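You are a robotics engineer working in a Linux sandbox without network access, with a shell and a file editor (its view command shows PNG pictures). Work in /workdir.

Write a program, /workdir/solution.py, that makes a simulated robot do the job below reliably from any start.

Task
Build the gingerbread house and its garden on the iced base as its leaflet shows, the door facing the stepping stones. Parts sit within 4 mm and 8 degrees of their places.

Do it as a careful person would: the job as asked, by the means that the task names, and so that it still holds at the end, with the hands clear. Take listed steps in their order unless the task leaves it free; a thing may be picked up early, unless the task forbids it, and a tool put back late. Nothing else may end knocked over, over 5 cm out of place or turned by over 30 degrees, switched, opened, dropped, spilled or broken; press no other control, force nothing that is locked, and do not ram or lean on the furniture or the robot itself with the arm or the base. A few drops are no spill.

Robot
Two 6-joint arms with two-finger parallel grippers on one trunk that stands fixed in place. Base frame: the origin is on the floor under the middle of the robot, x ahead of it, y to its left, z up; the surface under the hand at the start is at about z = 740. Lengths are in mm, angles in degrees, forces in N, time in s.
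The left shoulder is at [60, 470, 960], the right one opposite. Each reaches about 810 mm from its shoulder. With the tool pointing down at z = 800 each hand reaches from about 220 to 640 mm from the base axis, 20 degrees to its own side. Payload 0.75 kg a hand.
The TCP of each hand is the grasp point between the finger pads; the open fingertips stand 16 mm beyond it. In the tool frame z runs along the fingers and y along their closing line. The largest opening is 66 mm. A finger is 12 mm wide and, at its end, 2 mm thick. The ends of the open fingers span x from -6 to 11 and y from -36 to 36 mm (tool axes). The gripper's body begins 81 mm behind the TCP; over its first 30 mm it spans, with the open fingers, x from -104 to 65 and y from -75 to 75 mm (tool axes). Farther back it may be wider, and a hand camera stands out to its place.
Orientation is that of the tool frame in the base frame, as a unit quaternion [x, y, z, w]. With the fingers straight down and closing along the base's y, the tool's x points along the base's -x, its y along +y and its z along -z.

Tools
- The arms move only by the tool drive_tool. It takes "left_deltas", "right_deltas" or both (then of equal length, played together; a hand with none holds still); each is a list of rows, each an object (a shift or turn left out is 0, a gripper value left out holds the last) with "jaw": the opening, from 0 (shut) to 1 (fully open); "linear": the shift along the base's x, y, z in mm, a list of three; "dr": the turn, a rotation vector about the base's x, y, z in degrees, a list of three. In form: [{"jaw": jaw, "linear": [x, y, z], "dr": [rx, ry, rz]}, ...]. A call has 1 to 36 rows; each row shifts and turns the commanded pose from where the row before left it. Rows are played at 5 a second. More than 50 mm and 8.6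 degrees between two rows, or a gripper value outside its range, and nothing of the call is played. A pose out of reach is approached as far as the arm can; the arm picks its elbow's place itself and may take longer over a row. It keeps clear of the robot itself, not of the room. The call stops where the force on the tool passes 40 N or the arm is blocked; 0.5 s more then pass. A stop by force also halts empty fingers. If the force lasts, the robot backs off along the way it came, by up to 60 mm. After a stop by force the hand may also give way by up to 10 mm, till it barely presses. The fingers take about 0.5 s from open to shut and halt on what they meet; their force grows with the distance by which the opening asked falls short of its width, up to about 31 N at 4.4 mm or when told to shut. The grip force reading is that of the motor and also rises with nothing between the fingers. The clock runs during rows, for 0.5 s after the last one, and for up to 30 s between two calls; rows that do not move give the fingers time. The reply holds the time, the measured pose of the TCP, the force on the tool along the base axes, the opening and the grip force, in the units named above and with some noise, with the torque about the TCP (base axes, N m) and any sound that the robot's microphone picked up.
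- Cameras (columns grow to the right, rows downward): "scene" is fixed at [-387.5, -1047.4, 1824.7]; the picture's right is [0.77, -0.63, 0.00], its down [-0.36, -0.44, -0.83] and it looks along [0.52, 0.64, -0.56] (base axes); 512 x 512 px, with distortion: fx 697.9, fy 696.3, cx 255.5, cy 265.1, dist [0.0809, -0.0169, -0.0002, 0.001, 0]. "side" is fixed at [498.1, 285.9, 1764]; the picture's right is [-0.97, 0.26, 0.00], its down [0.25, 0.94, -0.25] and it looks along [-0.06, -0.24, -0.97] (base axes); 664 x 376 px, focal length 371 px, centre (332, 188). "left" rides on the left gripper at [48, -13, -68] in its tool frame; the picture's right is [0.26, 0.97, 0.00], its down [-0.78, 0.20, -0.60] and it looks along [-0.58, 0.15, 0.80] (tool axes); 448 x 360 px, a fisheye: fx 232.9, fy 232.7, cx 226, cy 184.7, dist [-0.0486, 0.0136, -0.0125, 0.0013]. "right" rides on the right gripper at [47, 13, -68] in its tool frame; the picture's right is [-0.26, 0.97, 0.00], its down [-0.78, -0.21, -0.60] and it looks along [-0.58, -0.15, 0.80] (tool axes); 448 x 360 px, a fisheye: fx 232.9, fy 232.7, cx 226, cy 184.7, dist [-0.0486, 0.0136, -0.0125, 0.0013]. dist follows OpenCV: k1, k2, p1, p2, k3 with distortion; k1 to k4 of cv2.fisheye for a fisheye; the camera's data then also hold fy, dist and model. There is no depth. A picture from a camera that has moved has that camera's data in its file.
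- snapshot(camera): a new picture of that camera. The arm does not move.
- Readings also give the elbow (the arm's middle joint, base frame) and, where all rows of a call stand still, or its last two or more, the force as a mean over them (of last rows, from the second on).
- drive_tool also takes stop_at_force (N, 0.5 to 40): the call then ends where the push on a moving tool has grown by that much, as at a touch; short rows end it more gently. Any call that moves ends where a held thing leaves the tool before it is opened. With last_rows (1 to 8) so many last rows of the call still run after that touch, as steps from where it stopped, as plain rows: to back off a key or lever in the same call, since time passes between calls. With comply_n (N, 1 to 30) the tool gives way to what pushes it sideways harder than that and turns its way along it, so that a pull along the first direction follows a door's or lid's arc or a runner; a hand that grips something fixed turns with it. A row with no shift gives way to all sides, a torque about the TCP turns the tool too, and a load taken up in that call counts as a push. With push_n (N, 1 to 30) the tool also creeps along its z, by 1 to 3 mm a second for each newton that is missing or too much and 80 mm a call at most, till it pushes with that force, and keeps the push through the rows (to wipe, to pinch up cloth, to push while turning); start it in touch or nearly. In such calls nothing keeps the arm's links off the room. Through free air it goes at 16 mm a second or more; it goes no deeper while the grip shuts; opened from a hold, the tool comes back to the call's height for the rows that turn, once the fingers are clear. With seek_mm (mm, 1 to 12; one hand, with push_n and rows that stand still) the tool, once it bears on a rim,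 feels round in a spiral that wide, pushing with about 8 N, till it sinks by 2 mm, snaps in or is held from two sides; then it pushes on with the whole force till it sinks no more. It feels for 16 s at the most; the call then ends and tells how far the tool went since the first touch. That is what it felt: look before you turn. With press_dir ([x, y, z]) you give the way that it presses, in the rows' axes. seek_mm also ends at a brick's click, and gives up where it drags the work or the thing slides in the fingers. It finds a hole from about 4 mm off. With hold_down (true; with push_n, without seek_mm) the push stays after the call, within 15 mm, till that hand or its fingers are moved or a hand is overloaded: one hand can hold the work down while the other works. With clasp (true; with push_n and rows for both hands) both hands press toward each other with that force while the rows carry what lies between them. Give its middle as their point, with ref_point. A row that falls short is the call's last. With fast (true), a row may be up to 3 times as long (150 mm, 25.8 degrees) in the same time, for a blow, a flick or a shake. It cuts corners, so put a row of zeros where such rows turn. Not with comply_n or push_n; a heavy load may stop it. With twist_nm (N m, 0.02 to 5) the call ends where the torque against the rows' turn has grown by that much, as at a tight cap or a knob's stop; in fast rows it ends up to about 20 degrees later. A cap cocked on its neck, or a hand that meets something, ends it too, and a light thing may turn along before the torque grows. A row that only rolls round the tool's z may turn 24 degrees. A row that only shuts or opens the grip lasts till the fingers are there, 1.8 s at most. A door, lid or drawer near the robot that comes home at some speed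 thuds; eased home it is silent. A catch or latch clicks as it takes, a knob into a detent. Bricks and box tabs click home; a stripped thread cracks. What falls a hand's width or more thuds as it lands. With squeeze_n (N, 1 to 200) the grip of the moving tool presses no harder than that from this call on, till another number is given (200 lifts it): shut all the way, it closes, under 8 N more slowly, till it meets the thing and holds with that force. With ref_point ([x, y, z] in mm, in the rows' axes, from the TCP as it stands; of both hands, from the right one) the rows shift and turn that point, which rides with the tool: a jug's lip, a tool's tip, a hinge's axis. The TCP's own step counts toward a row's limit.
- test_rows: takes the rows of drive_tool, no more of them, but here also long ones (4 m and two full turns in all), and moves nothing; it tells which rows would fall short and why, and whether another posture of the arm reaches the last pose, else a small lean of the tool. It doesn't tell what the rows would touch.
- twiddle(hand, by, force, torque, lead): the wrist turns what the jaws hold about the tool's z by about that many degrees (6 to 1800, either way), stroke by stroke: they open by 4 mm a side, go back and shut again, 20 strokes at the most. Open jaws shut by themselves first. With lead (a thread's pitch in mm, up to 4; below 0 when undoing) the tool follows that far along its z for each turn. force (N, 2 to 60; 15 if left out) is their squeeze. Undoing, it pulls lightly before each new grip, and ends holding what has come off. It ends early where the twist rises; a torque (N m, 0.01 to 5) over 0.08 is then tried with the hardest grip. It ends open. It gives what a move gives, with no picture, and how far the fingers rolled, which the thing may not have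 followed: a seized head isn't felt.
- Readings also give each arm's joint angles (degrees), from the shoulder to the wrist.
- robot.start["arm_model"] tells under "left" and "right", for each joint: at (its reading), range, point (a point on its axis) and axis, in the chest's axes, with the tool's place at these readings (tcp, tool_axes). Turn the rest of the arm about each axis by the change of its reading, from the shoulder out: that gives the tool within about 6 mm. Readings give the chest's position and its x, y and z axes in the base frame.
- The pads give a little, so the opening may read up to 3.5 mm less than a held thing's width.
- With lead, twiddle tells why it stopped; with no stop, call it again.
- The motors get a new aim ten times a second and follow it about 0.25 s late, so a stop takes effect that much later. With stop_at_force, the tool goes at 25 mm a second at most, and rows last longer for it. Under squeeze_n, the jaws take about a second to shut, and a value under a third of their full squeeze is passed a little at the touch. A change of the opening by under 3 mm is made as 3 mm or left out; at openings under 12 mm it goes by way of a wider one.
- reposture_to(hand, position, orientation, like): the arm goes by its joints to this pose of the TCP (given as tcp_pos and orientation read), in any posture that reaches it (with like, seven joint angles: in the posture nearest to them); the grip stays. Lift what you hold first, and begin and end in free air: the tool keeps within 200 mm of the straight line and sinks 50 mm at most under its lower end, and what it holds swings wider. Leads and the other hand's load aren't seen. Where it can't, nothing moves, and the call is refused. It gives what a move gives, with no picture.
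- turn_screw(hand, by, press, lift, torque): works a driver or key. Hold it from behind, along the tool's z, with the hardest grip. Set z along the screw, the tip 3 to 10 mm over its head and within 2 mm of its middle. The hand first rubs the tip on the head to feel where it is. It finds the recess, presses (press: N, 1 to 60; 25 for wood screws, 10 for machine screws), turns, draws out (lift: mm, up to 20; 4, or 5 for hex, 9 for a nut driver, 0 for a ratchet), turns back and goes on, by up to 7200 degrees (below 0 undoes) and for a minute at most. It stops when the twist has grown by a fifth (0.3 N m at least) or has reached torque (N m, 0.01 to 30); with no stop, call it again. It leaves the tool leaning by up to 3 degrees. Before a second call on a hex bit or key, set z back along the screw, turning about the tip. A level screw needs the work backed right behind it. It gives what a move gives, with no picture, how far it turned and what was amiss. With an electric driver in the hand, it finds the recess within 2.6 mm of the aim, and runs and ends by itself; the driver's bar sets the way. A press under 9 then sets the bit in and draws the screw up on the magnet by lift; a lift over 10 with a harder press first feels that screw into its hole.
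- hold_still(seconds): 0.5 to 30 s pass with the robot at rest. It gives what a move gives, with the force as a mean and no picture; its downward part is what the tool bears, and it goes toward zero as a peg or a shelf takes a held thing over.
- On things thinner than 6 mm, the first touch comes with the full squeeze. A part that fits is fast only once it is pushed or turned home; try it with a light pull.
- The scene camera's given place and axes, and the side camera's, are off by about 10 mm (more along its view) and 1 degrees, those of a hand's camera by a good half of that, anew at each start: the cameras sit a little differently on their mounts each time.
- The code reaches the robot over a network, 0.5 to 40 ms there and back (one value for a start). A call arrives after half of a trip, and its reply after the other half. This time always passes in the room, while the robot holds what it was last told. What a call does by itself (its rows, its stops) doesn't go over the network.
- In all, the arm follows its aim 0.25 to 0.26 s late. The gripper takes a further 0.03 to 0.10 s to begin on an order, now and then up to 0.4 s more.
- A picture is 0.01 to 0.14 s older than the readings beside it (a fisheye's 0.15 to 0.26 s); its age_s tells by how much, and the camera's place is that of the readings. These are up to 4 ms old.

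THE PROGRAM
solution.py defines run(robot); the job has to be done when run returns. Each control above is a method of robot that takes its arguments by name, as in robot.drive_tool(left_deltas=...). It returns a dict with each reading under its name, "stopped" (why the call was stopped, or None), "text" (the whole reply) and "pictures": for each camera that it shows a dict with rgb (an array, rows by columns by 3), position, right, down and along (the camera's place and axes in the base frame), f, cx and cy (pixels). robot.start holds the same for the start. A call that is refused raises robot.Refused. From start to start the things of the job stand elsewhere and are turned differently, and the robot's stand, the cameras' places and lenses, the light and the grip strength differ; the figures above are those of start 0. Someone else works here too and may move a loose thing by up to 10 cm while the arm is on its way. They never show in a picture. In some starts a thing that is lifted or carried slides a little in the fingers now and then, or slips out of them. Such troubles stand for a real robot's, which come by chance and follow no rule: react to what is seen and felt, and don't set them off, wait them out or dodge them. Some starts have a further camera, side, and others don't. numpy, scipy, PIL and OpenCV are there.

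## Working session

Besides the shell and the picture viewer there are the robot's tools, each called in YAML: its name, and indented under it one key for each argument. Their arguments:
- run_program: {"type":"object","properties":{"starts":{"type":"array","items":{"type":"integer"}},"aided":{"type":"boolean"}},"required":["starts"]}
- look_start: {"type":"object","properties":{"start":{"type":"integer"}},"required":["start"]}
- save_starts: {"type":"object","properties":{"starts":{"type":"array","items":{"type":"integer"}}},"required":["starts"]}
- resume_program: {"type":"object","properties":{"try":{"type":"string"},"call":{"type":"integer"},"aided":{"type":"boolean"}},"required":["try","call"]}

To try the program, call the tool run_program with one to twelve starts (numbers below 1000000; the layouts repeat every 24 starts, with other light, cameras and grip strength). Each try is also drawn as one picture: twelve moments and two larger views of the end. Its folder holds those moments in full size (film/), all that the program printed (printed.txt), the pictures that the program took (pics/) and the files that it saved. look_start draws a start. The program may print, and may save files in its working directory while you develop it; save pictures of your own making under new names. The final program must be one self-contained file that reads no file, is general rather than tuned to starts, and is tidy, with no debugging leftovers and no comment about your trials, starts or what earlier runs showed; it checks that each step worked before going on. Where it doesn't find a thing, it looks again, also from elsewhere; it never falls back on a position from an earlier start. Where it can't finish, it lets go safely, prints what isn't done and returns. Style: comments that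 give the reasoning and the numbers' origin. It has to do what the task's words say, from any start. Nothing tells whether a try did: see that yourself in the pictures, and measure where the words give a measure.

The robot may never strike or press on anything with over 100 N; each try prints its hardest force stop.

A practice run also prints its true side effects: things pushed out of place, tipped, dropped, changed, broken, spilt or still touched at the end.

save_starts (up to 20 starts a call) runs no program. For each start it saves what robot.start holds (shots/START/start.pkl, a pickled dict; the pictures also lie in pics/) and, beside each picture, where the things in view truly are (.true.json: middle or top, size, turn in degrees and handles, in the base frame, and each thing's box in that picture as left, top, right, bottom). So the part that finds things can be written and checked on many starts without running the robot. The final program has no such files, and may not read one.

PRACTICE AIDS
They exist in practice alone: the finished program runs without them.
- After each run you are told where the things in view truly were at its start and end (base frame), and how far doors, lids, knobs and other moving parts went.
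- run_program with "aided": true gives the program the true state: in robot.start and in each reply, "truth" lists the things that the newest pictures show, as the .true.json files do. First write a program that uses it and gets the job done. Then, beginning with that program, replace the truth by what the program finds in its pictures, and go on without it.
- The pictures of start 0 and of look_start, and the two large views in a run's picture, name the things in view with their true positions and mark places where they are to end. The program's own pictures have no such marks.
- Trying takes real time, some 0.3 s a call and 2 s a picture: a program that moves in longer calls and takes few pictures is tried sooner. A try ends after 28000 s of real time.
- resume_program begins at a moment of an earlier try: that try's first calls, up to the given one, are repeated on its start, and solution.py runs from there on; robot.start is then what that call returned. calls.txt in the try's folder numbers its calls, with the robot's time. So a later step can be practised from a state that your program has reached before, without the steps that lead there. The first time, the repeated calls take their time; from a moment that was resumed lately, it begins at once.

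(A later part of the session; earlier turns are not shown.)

View /workdir/tmp/s0_scene.png

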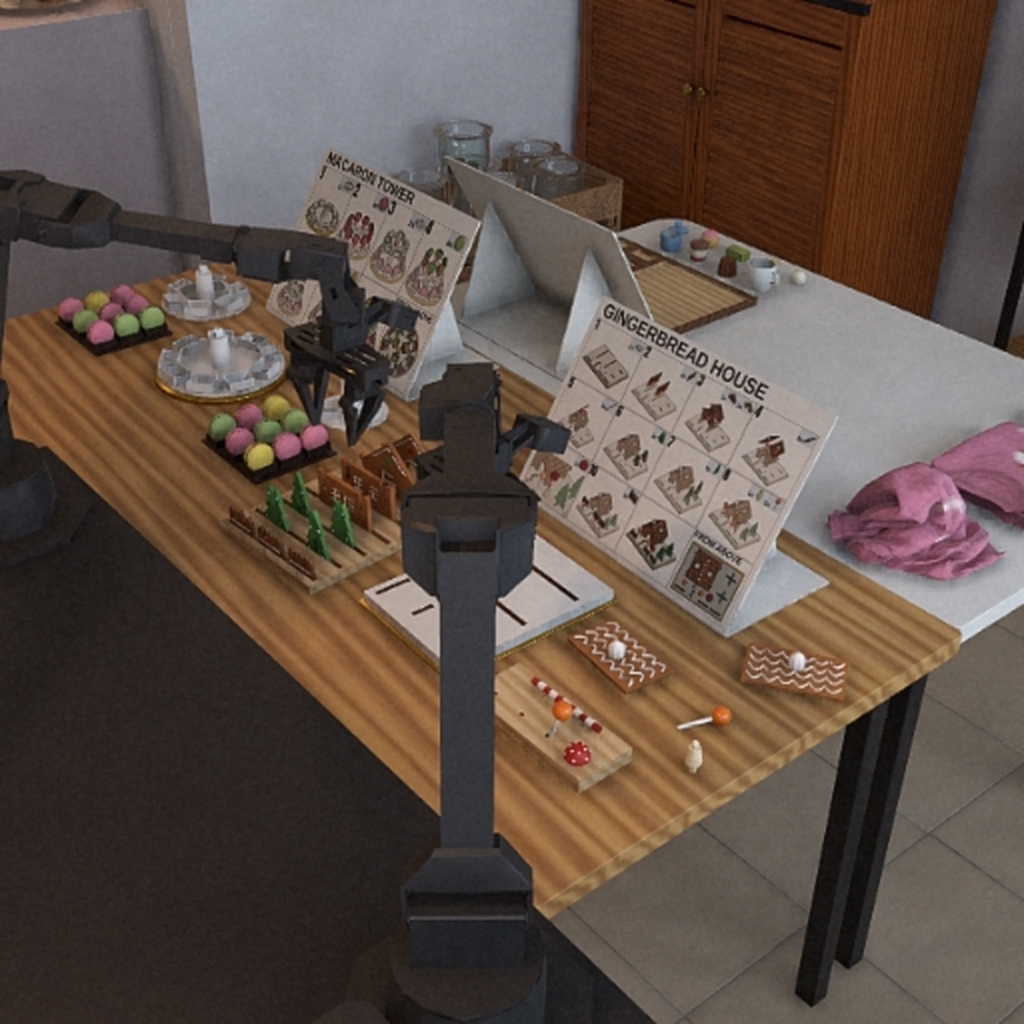

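View /workdir/tmp/s0_left.png

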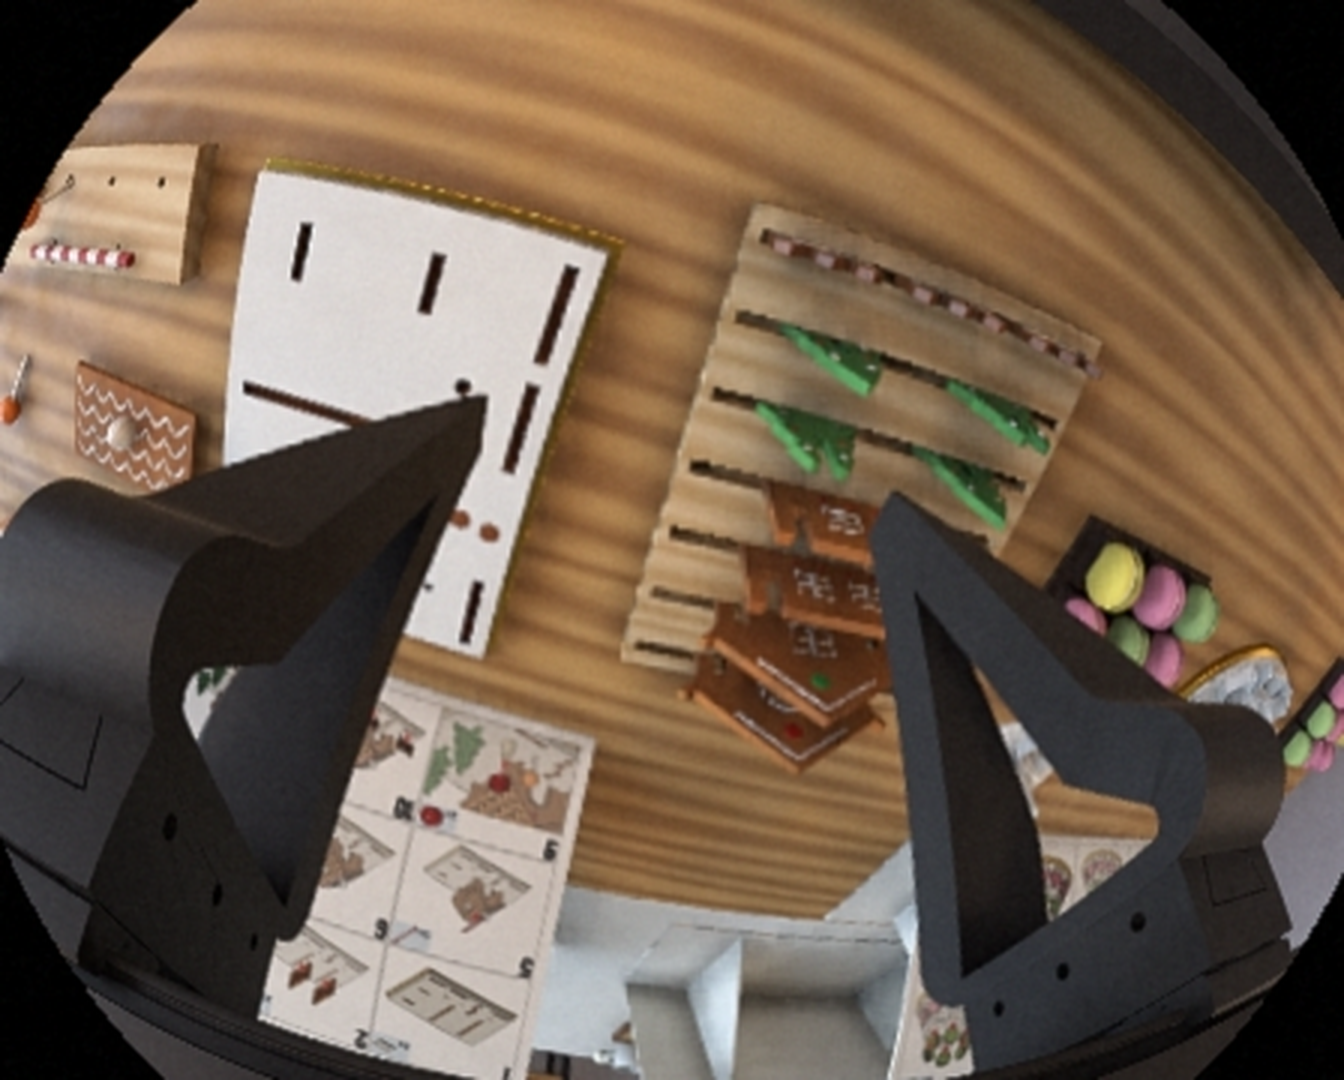

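View /workdir/tmp/s0_right.png

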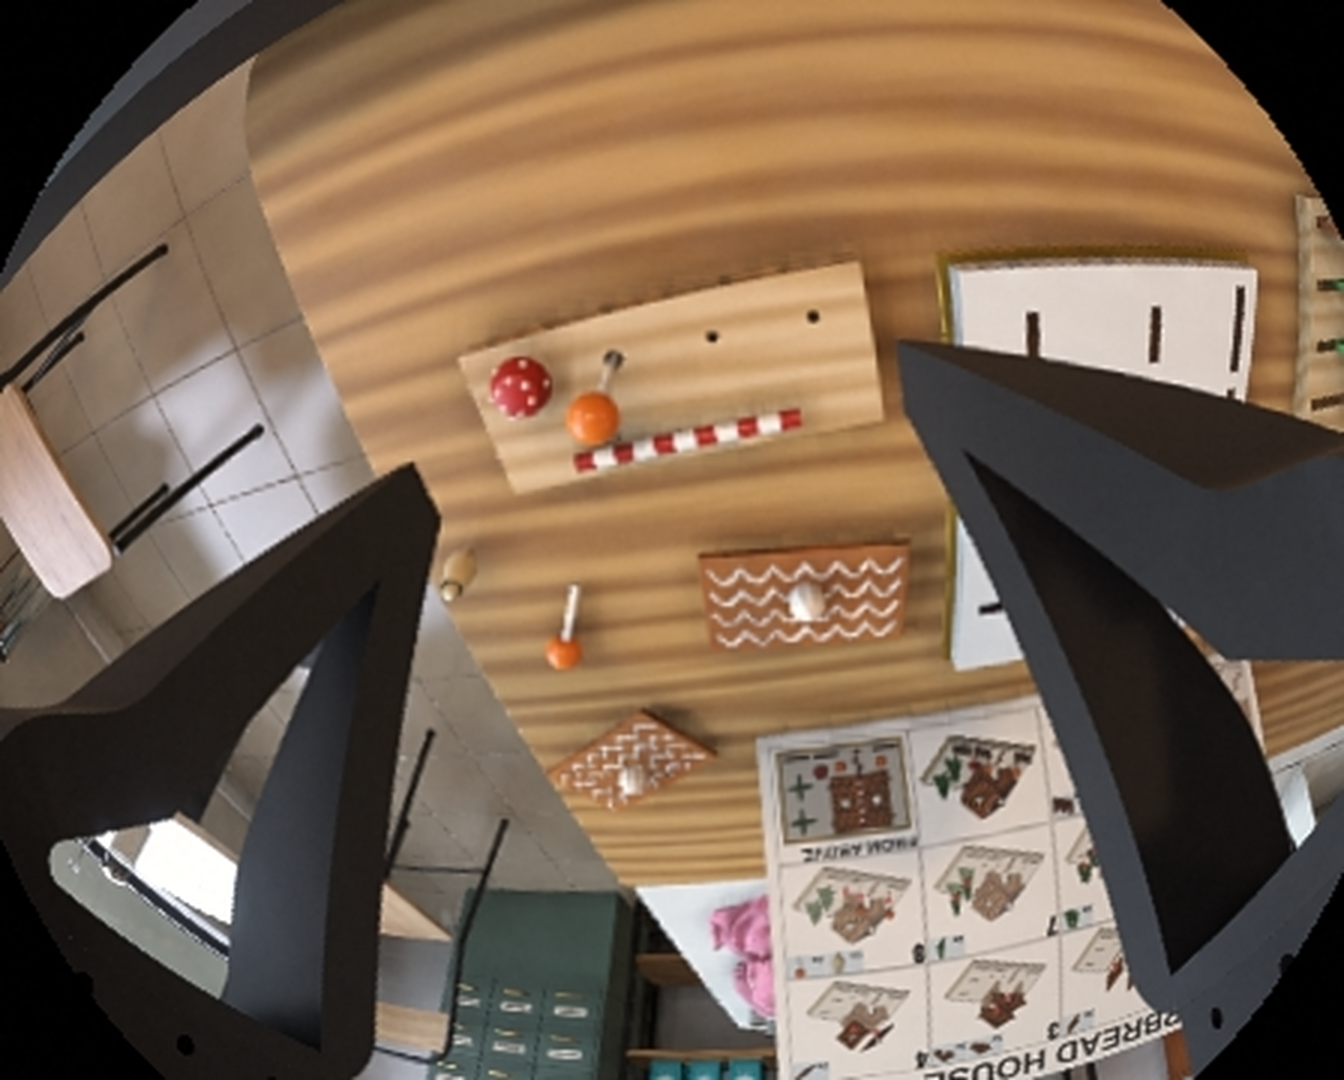

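View /workdir/tmp/s0_side.png

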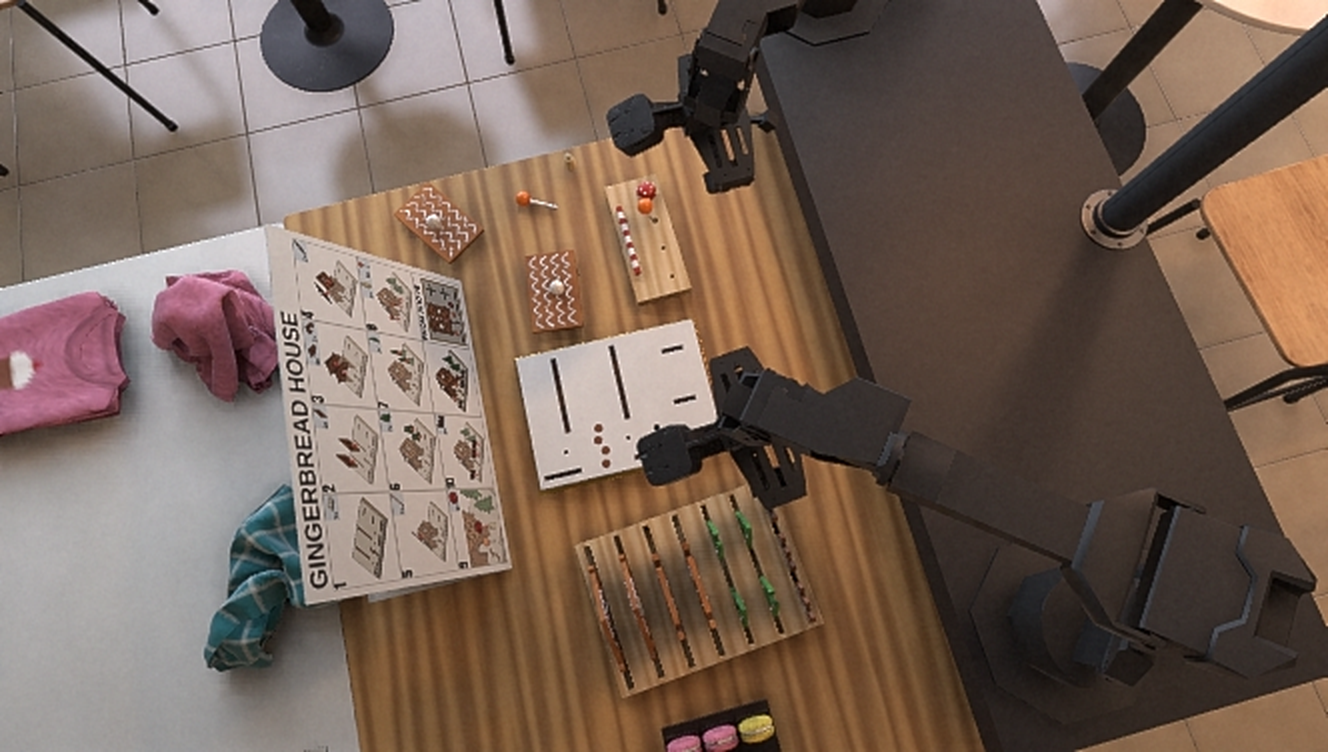

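```bash
cd /workdir; python3 - <<'E'
import json,glob,pickle
for s in range(24):
    th={}
    for f in glob.glob(f'shots/{s}/pics/*.true.json'):
        for t in json.load(open(f))['things']:
            th[(t['name'],tuple(t['centre']))]=t
    d=pickle.load(open(f'shots/{s}/start.pkl','rb'))
    o=f"{s} {'S' if 'side' in d['pictures'] else '-'} L{[round(v) for v in d['left_tcp_pos']]} R{[round(v) for v in d['right_tcp_pos']]} "
    for k in sorted(th):
        t=th[k]
        if t['name'] in('chocolate fence','side wall','window gable','footed tree half','pointed tree half'): continue
        o+=f"| {t['name'][:4]} {int(t['centre'][0])},{int(t['centre'][1])},{int(t['centre'][2])} y{int(t['yaw'])} t{t['tilt']} "
    print(o, len(th))
E
python3 - <<'E'
from PIL import Image
import os
for part in range(2):
    W=Image.new('RGB',(512*4,440*3))
    for i in range(12):
        s=part*12+i
        W.paste(Image.open(f'/workdir/shots/{s}/pics/000_scene.png').crop((0,36,512,476)),(512*(i%4),440*(i//4)))
    W.save(f'/workdir/tmp/all{part}.png')
E
```

```text
0 S L[375, 182, 990] R[325, -137, 994] | door 586,329,791 y-86 t0 | iced 505,56,749 y179 t0 | loll 394,-201,776 y-178 t19 | loll 552,-277,747 y61 t80 | roof 557,-132,755 y-6 t0 | roof 700,-283,755 y-146 t0  16
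1 S L[322, 266, 1079] R[350, -38, 994] | door 618,309,791 y-91 t0 | iced 556,67,749 y174 t0 | loll 308,-15,747 y91 t80 | loll 375,-121,747 y175 t80 | roof 223,-213,755 y-25 t0 | roof 768,-276,755 y-113 t0  16
2 S L[368, 195, 1036] R[346, -68, 1010] | door 587,320,791 y-89 t0 | iced 472,41,749 y86 t0 | loll 632,-54,747 y-4 t80 | loll 747,-249,747 y-103 t80 | roof 555,-223,755 y-10 t0 | roof 658,-200,755 y0 t0  16
3 S L[336, 249, 1030] R[339, -95, 993] | door 590,321,791 y-89 t0 | iced 449,77,749 y180 t0 | loll 281,-287,747 y37 t80 | loll 361,-136,747 y164 t80 | roof 554,-166,755 y14 t0 | roof 731,-183,755 y-8 t0  16
4 S L[399, 264, 1044] R[348, -56, 1037] | door 658,336,791 y-81 t0 | iced 506,42,749 y92 t0 | loll 324,-1,747 y147 t80 | loll 680,-104,747 y-105 t80 | roof 547,-183,755 y-24 t0 | roof 658,-200,755 y0 t0  16
5 S L[355, 222, 1046] R[285, -42, 1045] | door 609,368,791 y-90 t0 | iced 544,73,749 y-89 t0 | loll 368,126,747 y61 t80 | loll 402,184,747 y-169 t80 | roof 553,-154,755 y2 t0 | roof 675,-192,755 y6 t0  16
6 S L[344, 238, 1054] R[334, -111, 1034] | door 584,334,791 y-94 t0 | iced 509,30,749 y-94 t0 | loll 325,-135,747 y176 t80 | loll 582,-364,741 y166 t59 | roof 578,-215,755 y-5 t0 | roof 722,-279,755 y-111 t0  16
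7 S L[415, 769, 982] R[328, -129, 1057] | door 691,306,791 y-81 t0 | iced 552,-20,749 y22 t0 | loll 322,-270,747 y114 t80 | loll 590,-344,747 y9 t80 | roof 615,-239,755 y0 t0 | roof 708,-266,755 y-1 t0  16
8 S L[332, 120, 1005] R[369, -194, 1032] | door 662,189,791 y-89 t0 | iced 552,-70,749 y-90 t0 | loll 336,-193,748 y-59 t80 | loll 568,-312,747 y21 t80 | roof 334,-48,755 y63 t0 | roof 675,-340,755 y12 t0  16
9 S L[273, 93, 1071] R[309, -171, 1066] | door 656,226,791 y-88 t0 | iced 447,-7,749 y178 t0 | loll 309,-244,747 y160 t80 | loll 383,-214,747 y15 t80 | roof 561,-233,755 y1 t0 | roof 687,-319,755 y160 t0  16
10 S L[364, 204, 1021] R[374, -185, 1008] | door 610,204,791 y-95 t0 | iced 509,-70,749 y-90 t0 | loll 277,54,747 y119 t80 | loll 642,-230,747 y161 t80 | roof 552,-299,755 y4 t0 | roof 758,-384,755 y-39 t0  16
11 S L[303, 182, 1071] R[276, -83, 1066] | door 564,238,791 y-101 t0 | iced 556,-12,749 y2 t0 | loll 336,-30,747 y89 t80 | loll 551,-179,747 y108 t80 | roof 322,-149,755 y148 t0 | roof 743,-273,755 y-14 t0  16
12 S L[364, 205, 1023] R[325, -137, 1010] | door 707,296,791 y-89 t0 | iced 566,28,749 y-84 t0 | loll 259,-157,747 y78 t80 | loll 391,135,747 y-65 t80 | roof 596,-199,755 y3 t0 | roof 706,-201,755 y-5 t0  16
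13 S L[339, 100, 1020] R[373, -187, 994] | door 652,187,791 y-103 t0 | iced 527,-49,749 y-179 t0 | loll 307,-306,747 y15 t80 | loll 348,-72,747 y-28 t80 | roof 545,-286,755 y-16 t0 | roof 661,-316,755 y4 t0  16
14 S L[342, 240, 1013] R[349, -53, 1030] | door 612,354,791 y-77 t0 | iced 538,37,749 y-93 t0 | loll 369,-248,747 y159 t80 | loll 545,-181,747 y95 t80 | roof 251,-91,755 y-173 t0 | roof 683,-274,755 y-152 t0  16
15 S L[273, 95, 1062] R[324, -139, 1026] | door 600,236,791 y-84 t0 | iced 531,-86,749 y175 t0 | loll 215,-337,747 y152 t80 | loll 292,-256,747 y82 t80 | roof 589,-319,755 y106 t0 | roof 758,-368,755 y167 t0  16
16 S L[338, 100, 1026] R[264, -117, 1074] | door 689,192,791 y-86 t0 | iced 632,-109,749 y-96 t0 | loll 308,-168,747 y-97 t80 | loll 425,-163,747 y28 t80 | roof 610,-433,755 y89 t0 | roof 770,-415,755 y165 t0  16
17 S L[357, 216, 1028] R[340, -90, 995] | door 630,322,791 y-88 t0 | iced 537,42,749 y-89 t0 | loll 345,-9,747 y55 t80 | loll 674,-70,747 y19 t80 | roof 549,-207,755 y18 t0 | roof 658,-200,755 y0 t0  16
18 S L[280, 74, 1058] R[450, -334, 1032] | door 640,116,791 y-88 t0 | iced 535,-165,749 y-90 t0 | loll 362,-71,747 y159 t80 | loll 666,-254,748 y133 t80 | roof 319,-243,755 y-55 t0 | roof 586,-468,755 y51 t0  16
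19 S L[323, 142, 1063] R[331, -122, 1024] | door 620,230,791 y-88 t0 | iced 536,-48,749 y-90 t0 | loll 339,-2,747 y7 t80 | loll 392,-105,747 y-109 t80 | roof 217,-300,755 y176 t0 | roof 764,-339,755 y-47 t0  16
20 S L[281, 66, 1061] R[403, -288, 1017] | door 631,238,791 y-87 t0 | iced 538,-41,749 y-3 t0 | loll 445,-438,747 y-68 t80 | loll 482,-183,747 y65 t80 | roof 528,-313,755 y-9 t0 | roof 638,-279,755 y-7 t0  16
21 S L[374, 184, 985] R[340, -91, 990] | door 645,306,791 y-101 t0 | iced 538,41,749 y-88 t0 | loll 385,-70,747 y-176 t80 | loll 592,-307,747 y-123 t80 | roof 586,-182,755 y-1 t0 | roof 711,-262,755 y-153 t0  16
22 S L[395, 344, 1045] R[285, -43, 1038] | door 632,402,791 y-84 t0 | iced 539,89,749 y-86 t0 | loll 344,-17,747 y-28 t80 | loll 351,58,747 y127 t80 | roof 569,-147,755 y8 t0 | roof 749,-218,755 y23 t0  16
23 S L[410, 235, 982] R[336, -104, 978] | door 617,274,791 y-89 t0 | iced 563,-21,749 y-92 t0 | loll 341,-261,747 y160 t80 | loll 404,59,747 y170 t80 | roof 313,-36,755 y11 t0 | roof 661,-279,755 y-13 t0  16
```

View /workdir/tmp/all0.png

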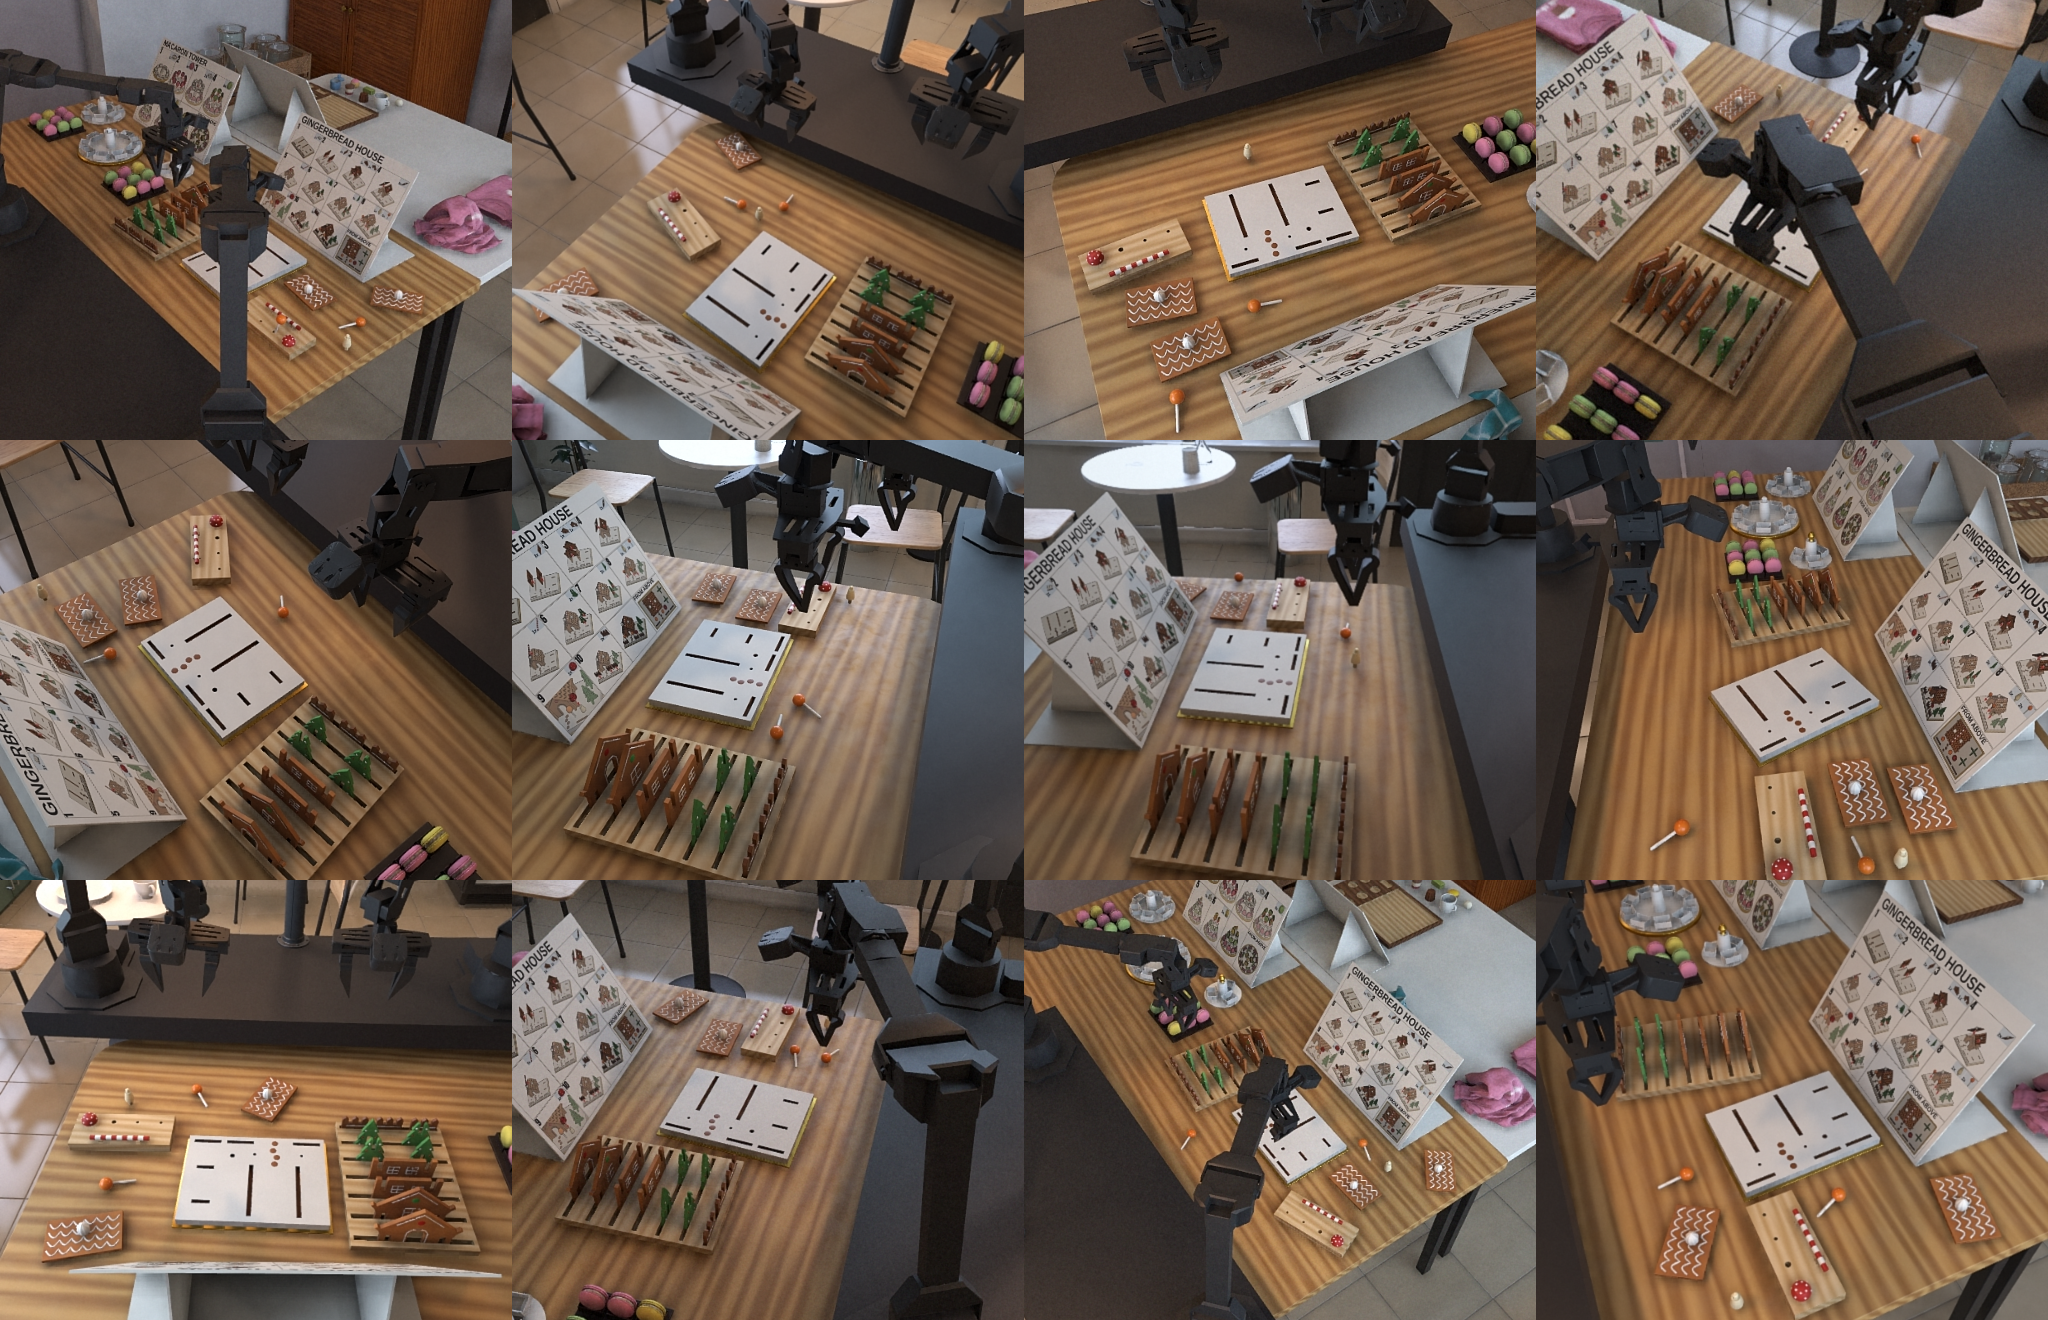

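View /workdir/tmp/all1.png

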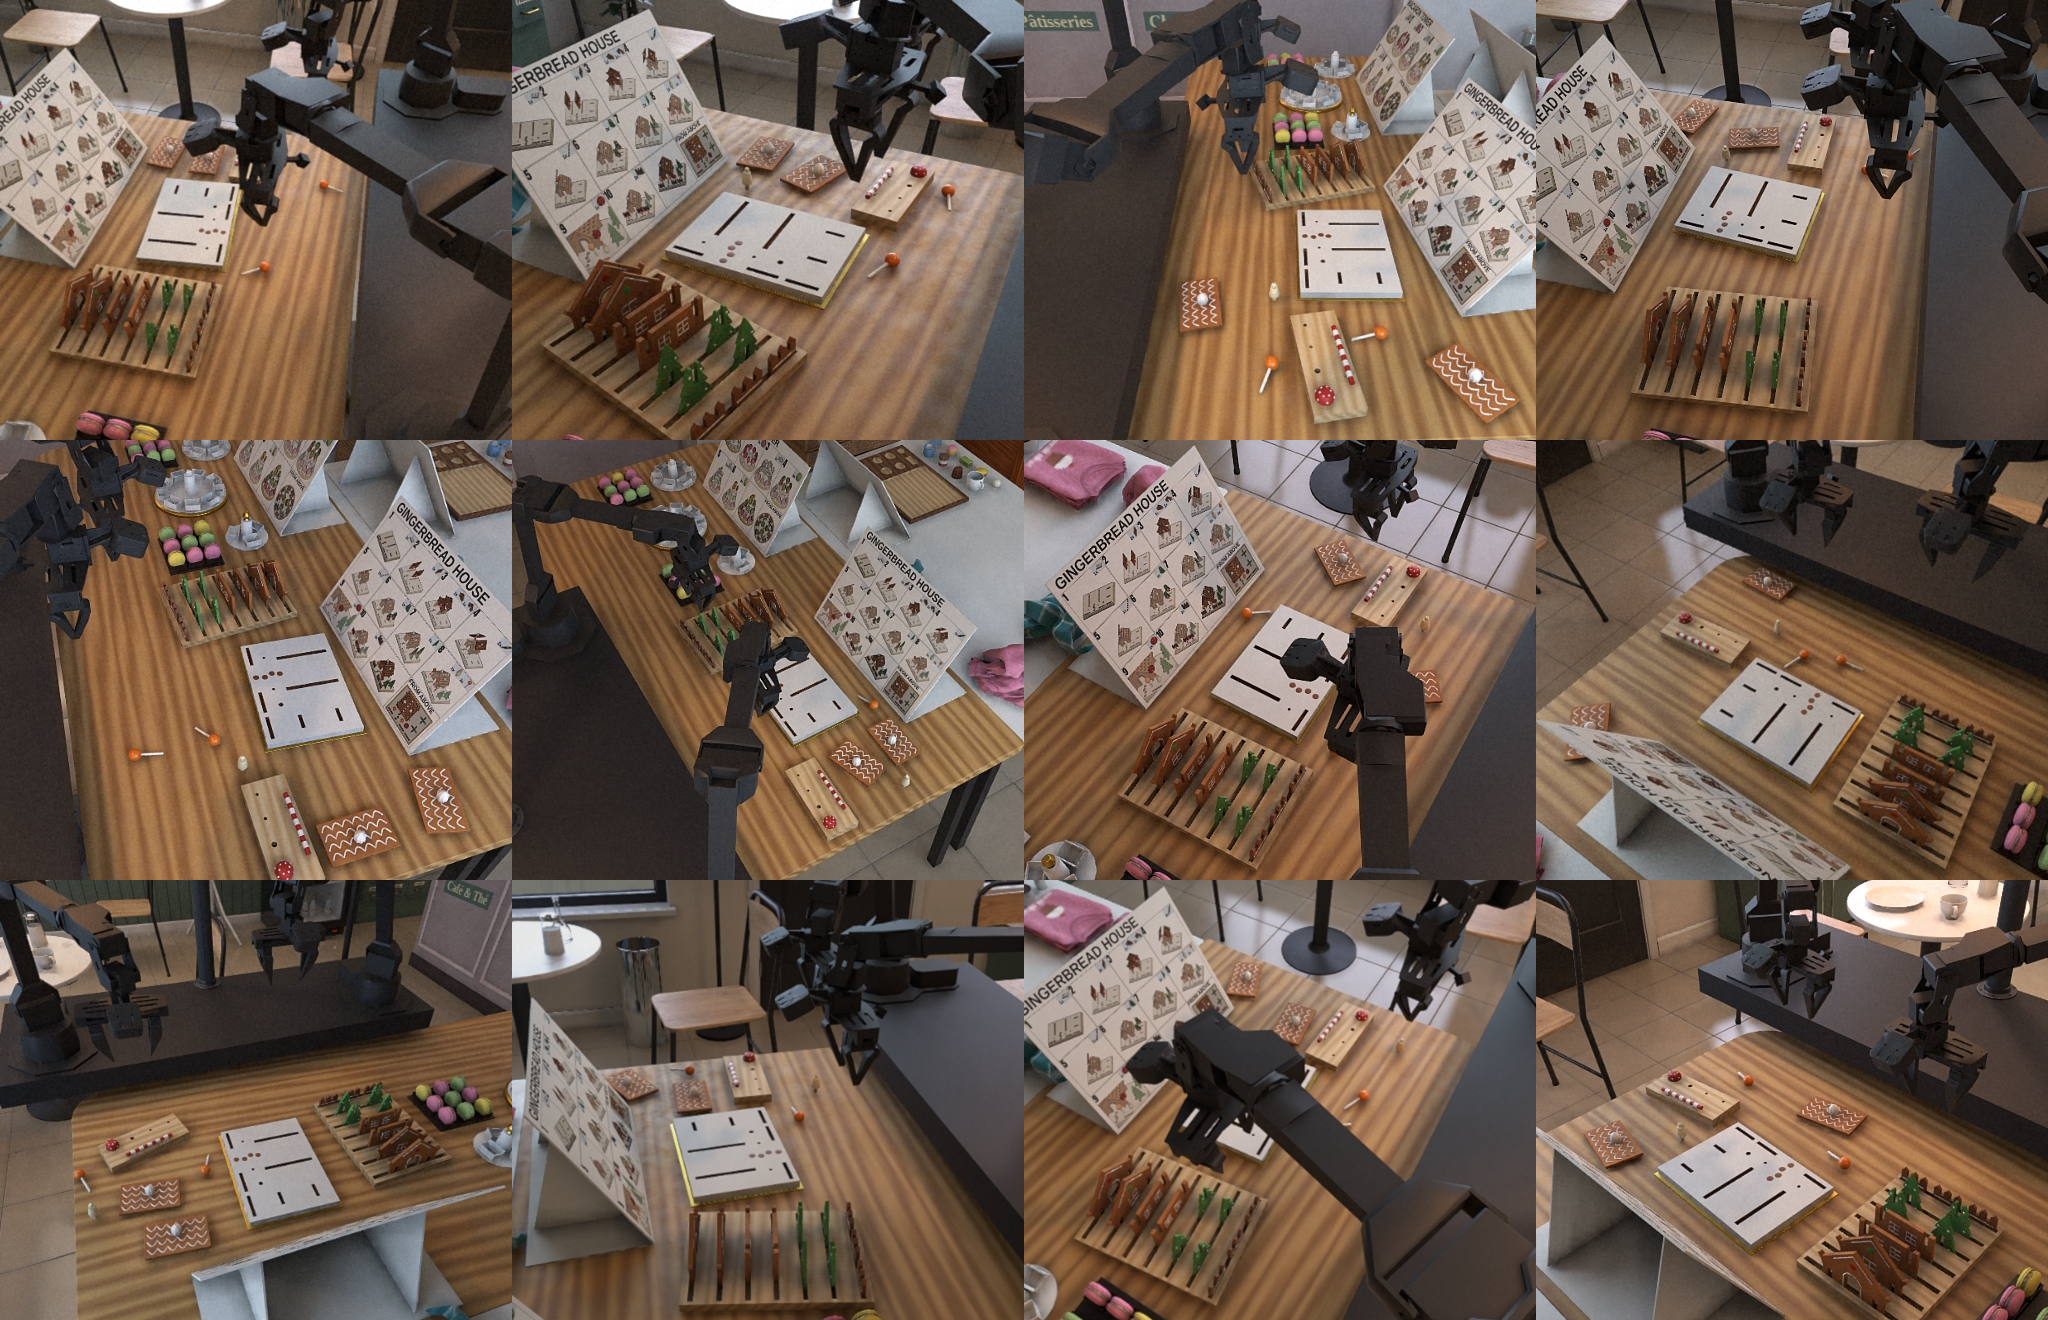

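```bash
cd /workdir; cat > tmp/cam.py <<'E'
import numpy as np, cv2, json, pickle
from scipy.spatial.transform import Rotation as Rot
class Cam:
    def __init__(s,p):
        s.pos=np.array(p['position'],float)
        R=np.array([p['right'],p['down'],p['along']],float).T
        u,_,vt=np.linalg.svd(R); s.R=u@vt
        s.fx=p['f']; s.fy=p.get('fy',p['f']); s.cx=p['cx']; s.cy=p['cy']
        s.model=p.get('model'); s.dist=np.array(p.get('dist',[0]*5),float)
        s.K=np.array([[s.fx,0,s.cx],[0,s.fy,s.cy],[0,0,1.]])
    def proj(s,P):
        P=np.atleast_2d(np.array(P,float)); q=(P-s.pos)@s.R
        if s.model=='fisheye':
            r=np.hypot(q[:,0],q[:,1]); th=np.arctan2(r,q[:,2]); k=s.dist
            d=th*(1+k[0]*th**2+k[1]*th**4+k[2]*th**6+k[3]*th**8)/np.maximum(r,1e-9)
            return np.c_[q[:,0]*d*s.fx+s.cx,q[:,1]*d*s.fy+s.cy]
        return cv2.projectPoints(q,np.zeros(3),np.zeros(3),s.K,s.dist)[0].reshape(-1,2)
    def ray(s,uv):
        uv=np.atleast_2d(np.array(uv,float))
        if s.model=='fisheye':
            x=(uv[:,0]-s.cx)/s.fx; y=(uv[:,1]-s.cy)/s.fy; d=np.hypot(x,y); th=d.copy(); k=s.dist
            for _ in range(10): th=d/(1+k[0]*th**2+k[1]*th**4+k[2]*th**6+k[3]*th**8)
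            q=np.c_[x/np.maximum(d,1e-9)*np.sin(th),y/np.maximum(d,1e-9)*np.sin(th),np.cos(th)]
        else:
            n=cv2.undistortPoints(uv.reshape(-1,1,2),s.K,s.dist).reshape(-1,2); q=np.c_[n,np.ones(len(n))]; q/=np.linalg.norm(q,axis=1)[:,None]
        return q@s.R.T
    def onz(s,uv,z):
        d=s.ray(uv); return s.pos+d*((z-s.pos[2])/d[:,2])[:,None]
def tri(obs):
    A=np.zeros((3,3));b=np.zeros(3)
    for c,uv in obs:
        d=c.ray(uv)[0]; M=np.eye(3)-np.outer(d,d); A+=M; b+=M@c.pos
    return np.linalg.solve(A,b)
E
cd tmp; python3 - <<'E'
from cam import *
d=pickle.load(open('../shots/0/start.pkl','rb'))['pictures']
sc,sd=Cam(d['scene']),Cam(d['side'])
for a,b in (((607,297),(305,605)),((838,417),(266,226)),((722,632),(462,277)),((515,478),(511,568))):
    print(tri([(sc,np.array(a)/2),(sd,np.array(b)/2)]))
E
```

```text
[ 840.24279167  234.99637613 1008.1445293 ]
[ 826.84145838 -178.15125008 1005.02436776]
[ 669.61936578 -174.49270265  758.50880111]
[684.77277538 242.36604188 771.55510533]
```

```bash
cd /workdir; cat > solution.py <<'E'
import numpy as np, time
from scipy.spatial.transform import Rotation as Rot
DOWN=Rot.from_quat([0,1,0,0])
class Arm:
    def __init__(s,robot,name):
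        s.r=robot; s.n=name; s.last=robot.start
        s.p=np.array(s.last[name+'_tcp_pos'],float); s.R=Rot.from_quat(s.last[name+'_orientation'])
    def go(s,p,R,**kw):
        d=np.array(p)-s.p; w=(R*s.R.inv()).as_rotvec(degrees=True)
        n=int(max(1,np.ceil(np.linalg.norm(d)/40),np.ceil(np.linalg.norm(w)/8)))
        rows=[{'linear':list(d/n),'dr':list(w/n)}]*n+[{'linear':[0,0,0]}]*2
        t=time.time()
        s.last=s.r.drive_tool(**{s.n+'_deltas':rows},**kw)
        s.p=np.array(p,float); s.R=R
        e=(Rot.from_quat(s.last[s.n+'_orientation'])*R.inv()).as_rotvec(degrees=True)
        print(s.n,np.round(p,1),'err',np.round(np.array(s.last[s.n+'_tcp_pos'])-p,1),np.round(e,1),s.last['stopped'],list(s.last['pictures']),round(time.time()-t,2),s.last['t'])
        return s.last
def run(robot):
    print([a for a in dir(robot) if not a.startswith('_')])
    L=Arm(robot,'left')
    n=np.array([-0.85,0.03,0.53]); n/=np.linalg.norm(n)
    o=np.array([677,34,762.]); up=np.array([157,-5,245.]); up/=np.linalg.norm(up); lf=np.cross(up,n); lf*=np.sign(lf[1])
    along=np.array([-0.58,0.15,0.80]); along/=np.linalg.norm(along)
    R0=Rot.align_vectors([-n],[DOWN.apply(along)])[0]*DOWN
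    first=True
    for v in (225,135,50):
        for u in (150,50,-50,-150) if v!=135 else (-150,-50,50,150):
            c=o+up*v+lf*u+n*135
            p=c-R0.apply([48,-13,-68])
            if first:
                r=L.go([450,180,1030],R0); print(r['text']); first=False
            L.go(p,R0)
    t=time.time(); r=robot.snapshot(camera='left'); print(r['text'],list(r),time.time()-t)
E
```

```text
(no output)
```

run_program:
  starts: [0]

```text
start 0: the program ran to its end; ended at 18 s after 14 calls; force stops 0; side effects: none; picture: runs/003_start0/film.png
truly, at the start (base frame, mm): iced base middle [505.0, 56.0, 749.0], turned 179.0 degrees; side wall middle [463.0, 319.0, 775.0], turned -86.0 degrees; footed tree half middle [378.0, 357.0, 779.0], turned -86.0 degrees; pointed tree half middle [385.0, 268.0, 782.0], turned -86.0 degrees; side wall middle [504.0, 322.0, 775.0], turned -86.0 degrees; footed tree half middle [426.0, 271.0, 779.0], turned -86.0 degrees; pointed tree half middle [419.0, 361.0, 782.0], turned -86.0 degrees; door gable middle [586.0, 329.0, 791.0], turned -86.0 degrees; window gable middle [545.0, 325.0, 791.0], turned -86.0 degrees; chocolate fence middle [336.0, 375.0, 764.0], turned -86.0 degrees; chocolate fence middle [341.0, 309.0, 764.0], turned -86.0 degrees; chocolate fence middle [346.0, 244.0, 764.0], turned -86.0 degrees; lollipop middle [394.0, -201.0, 776.0], turned -178.0 degrees; roof panel middle [557.0, -132.0, 755.0], turned -6.0 degrees; lollipop middle [552.0, -277.0, 747.0], turned 61.0 degrees; roof panel middle [700.0, -283.0, 755.0], turned -146.0 degrees
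truly, at the end (base frame, mm): iced base middle [505.0, 56.0, 749.0], turned 179.0 degrees; side wall middle [463.0, 319.0, 775.0], turned -86.0 degrees; footed tree half middle [378.0, 357.0, 779.0], turned -86.0 degrees; pointed tree half middle [385.0, 268.0, 782.0], turned -86.0 degrees; side wall middle [504.0, 322.0, 775.0], turned -86.0 degrees; footed tree half middle [426.0, 271.0, 779.0], turned -86.0 degrees; pointed tree half middle [419.0, 361.0, 782.0], turned -86.0 degrees; door gable middle [586.0, 329.0, 791.0], turned -86.0 degrees; window gable middle [554.0, 294.0, 791.0], turned -86.0 degrees; chocolate fence middle [336.0, 375.0, 764.0], turned -86.0 degrees; chocolate fence middle [341.0, 309.0, 764.0], turned -86.0 degrees; chocolate fence middle [346.0, 244.0, 764.0], turned -86.0 degrees; lollipop middle [394.0, -201.0, 776.0], turned -178.0 degrees; roof panel middle [557.0, -132.0, 755.0], turned -6.0 degrees; lollipop middle [552.0, -277.0, 747.0], turned 61.0 degrees; roof panel middle [700.0, -283.0, 755.0], turned -146.0 degrees
['Refused', 'start']
left [ 450  180 1030] err [ 0.  -1.8 -4.8] [ 0.5  1.  -0.1] None [] 1.11 1.8
t: 1.8
left_tcp_pos: [450.0, 178.2, 1025.2]
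left_orientation: [0.075, 0.979, -0.049, 0.181]
left_contact_force: [7.2, -5.8, 1.1]
left_mean force: [5.91, -5.53, 1.16]
left_wrist_torque: [0.08, 0.21, 0.05]
left_finger_gap: 66.0
left_grip_force: 0.1
left_joint angles: [39.8, 11.7, 0.0, 84.2, -8.2, 64.0, 33.3]
left_elbow: [151.2, 393.9, 1242.0]
right_tcp_pos: [324.7, -137.2, 994.2]
right_orientation: [-0.002, 1.0, -0.007, -0.005]
right_contact_force: [-0.9, -0.8, 0.5]
right_mean force: [-1.99, -2.47, -1.72]
right_wrist_torque: [0.01, 0.03, 0.01]
right_finger_gap: 66.0
right_grip_force: 0.1
right_joint angles: [51.5, 14.3, 0.0, 83.8, 0.0, 82.9, 51.3]
right_elbow: [142.0, -367.0, 1236.1]
left joints allow a turn about the tool's z of: [200.0, -140.0]
chest position: [0.0, -0.0, 960.2]
chest axes: [[1.0, 0.0, 0.0], [0.0, 1.0, 0.0], [0.0, 0.0, 1.0]]
left [759.9 181.9 977.1] err [-128.7   -0.4   12.5] [0.3 0.7 0. ] None [] 1.09 3.4
left [756.5  82.  977.3] err [-124.8   98.9   14.7] [0.1 0.4 0.1] None [] 0.52 4.1
left [753.1 -17.9 977.4] err [-121.5  196.1   16.9] [-0.1  0.  -0.1] None [] 0.56 5.0
left [ 749.6 -117.9  977.6] err [-119.4  293.4   16.4] [-0.2  0.2 -0.1] None [] 0.56 5.8
left [ 701.1 -116.3  901.8] err [-121.   292.6    0.9] [ 0.6  1.4 -0.2] None [] 1.52 7.6
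left [704.5 -16.4 901.7] err [-121.8  293.8    2.7] [-0.   1.6 -0.1] None [] 1.07 9.1
left [707.9  83.6 901.5] err [-123.6  293.4    7.4] [-0.5  1.5 -0.2] None [] 1.08 10.6
left [711.4 183.5 901.4] err [-125.1  294.2    9.2] [-0.9  1.4 -0.3] None [] 1.16 12.2
left [665.5 184.9 829.8] err [-124.6  289.3   10. ] [-1.   1.4 -0.5] None [] 1.47 13.7
left [662.1  85.  830. ] err [-129.   290.8   10.8] [-0.6  1.7 -0.4] None [] 1.1 15.2
left [658.7 -14.9 830.1] err [-125.2  295.4   17.5] [-0.5  0.3 -0.4] None [] 1.83 16.8
left [ 655.2 -114.9  830.3] err [-125.9  295.2   12.3] [-0.3  0.4 -0.6] None [] 2.24 18.3
taken ['stopped', 'text', 'taken', 'pictures'] 2.0106253623962402
```

View /workdir/runs/003_start0/film.png

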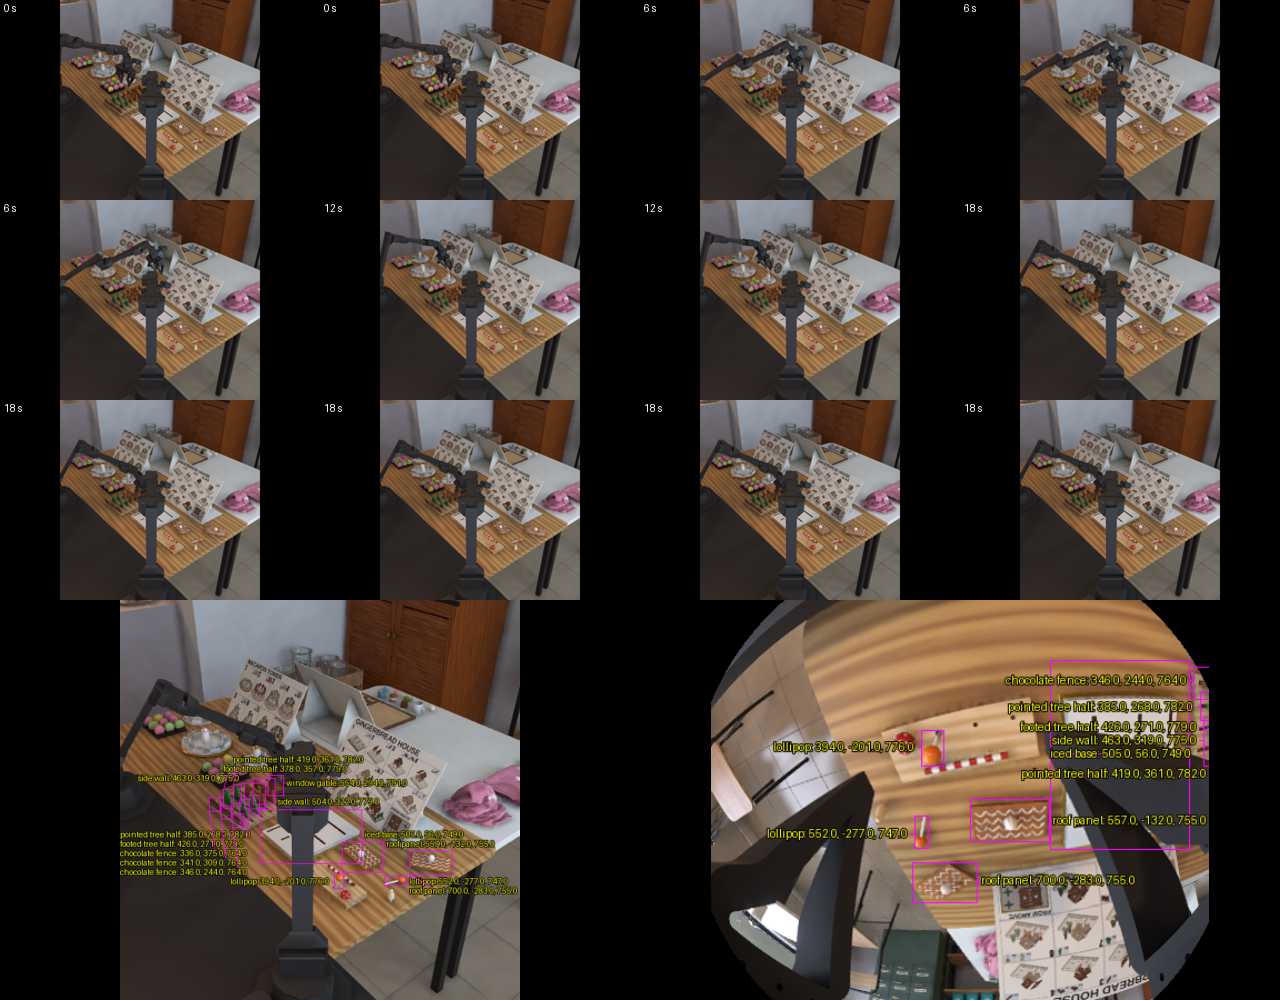

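```bash
cd /workdir; ls -R runs/003_start0; cat runs/003_start0/calls.txt | cut -c1-200; cat runs/003_start0/pics/*left.json
```

```text
runs/003_start0:
calls.txt
film
film.png
pics
printed.txt
solution.py

runs/003_start0/film:
00_0s.png
01_0s.png
02_6s.png
03_6s.png
04_6s.png
05_12s.png
06_12s.png
07_18s.png
08_18s.png
09_18s.png
10_18s.png
11_18s.png

runs/003_start0/pics:
000_left.json
000_left.png
000_right.json
000_right.png
000_scene.json
000_scene.png
000_side.json
000_side.png
017_left.json
017_left.png
1 1.8 s drive_tool
2 3.4 s drive_tool
3 4.1 s drive_tool
4 5.0 s drive_tool
5 5.8 s drive_tool
6 7.6 s drive_tool
7 9.1 s drive_tool
8 10.6 s drive_tool
9 12.2 s drive_tool
10 13.7 s drive_tool
11 15.2 s drive_tool
12 16.8 s drive_tool
13 18.3 s drive_tool
14 18.4 s snapshot
{"position": [328.3, 168.8, 1057.6], "right": [-0.2533, 0.9673, 0.0129], "down": [0.7837, 0.1973, 0.589], "along": [0.5672, 0.1593, -0.8081], "f": 232.9, "cx": 226.0, "cy": 184.7, "fy": 232.7, "dist": [-0.0486, 0.0136, -0.0125, 0.0013], "model": "fisheye", "age_s": 0.204}{"position": [459.2, 183.2, 888.3], "right": [-0.0681, 0.9821, -0.1759], "down": [0.5333, 0.1849, 0.8255], "along": [0.8432, -0.0377, -0.5363], "f": 232.9, "cx": 226.0, "cy": 184.7, "fy": 232.7, "dist": [-0.0486, 0.0136, -0.0125, 0.0013], "model": "fisheye", "age_s": 0.216}
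```

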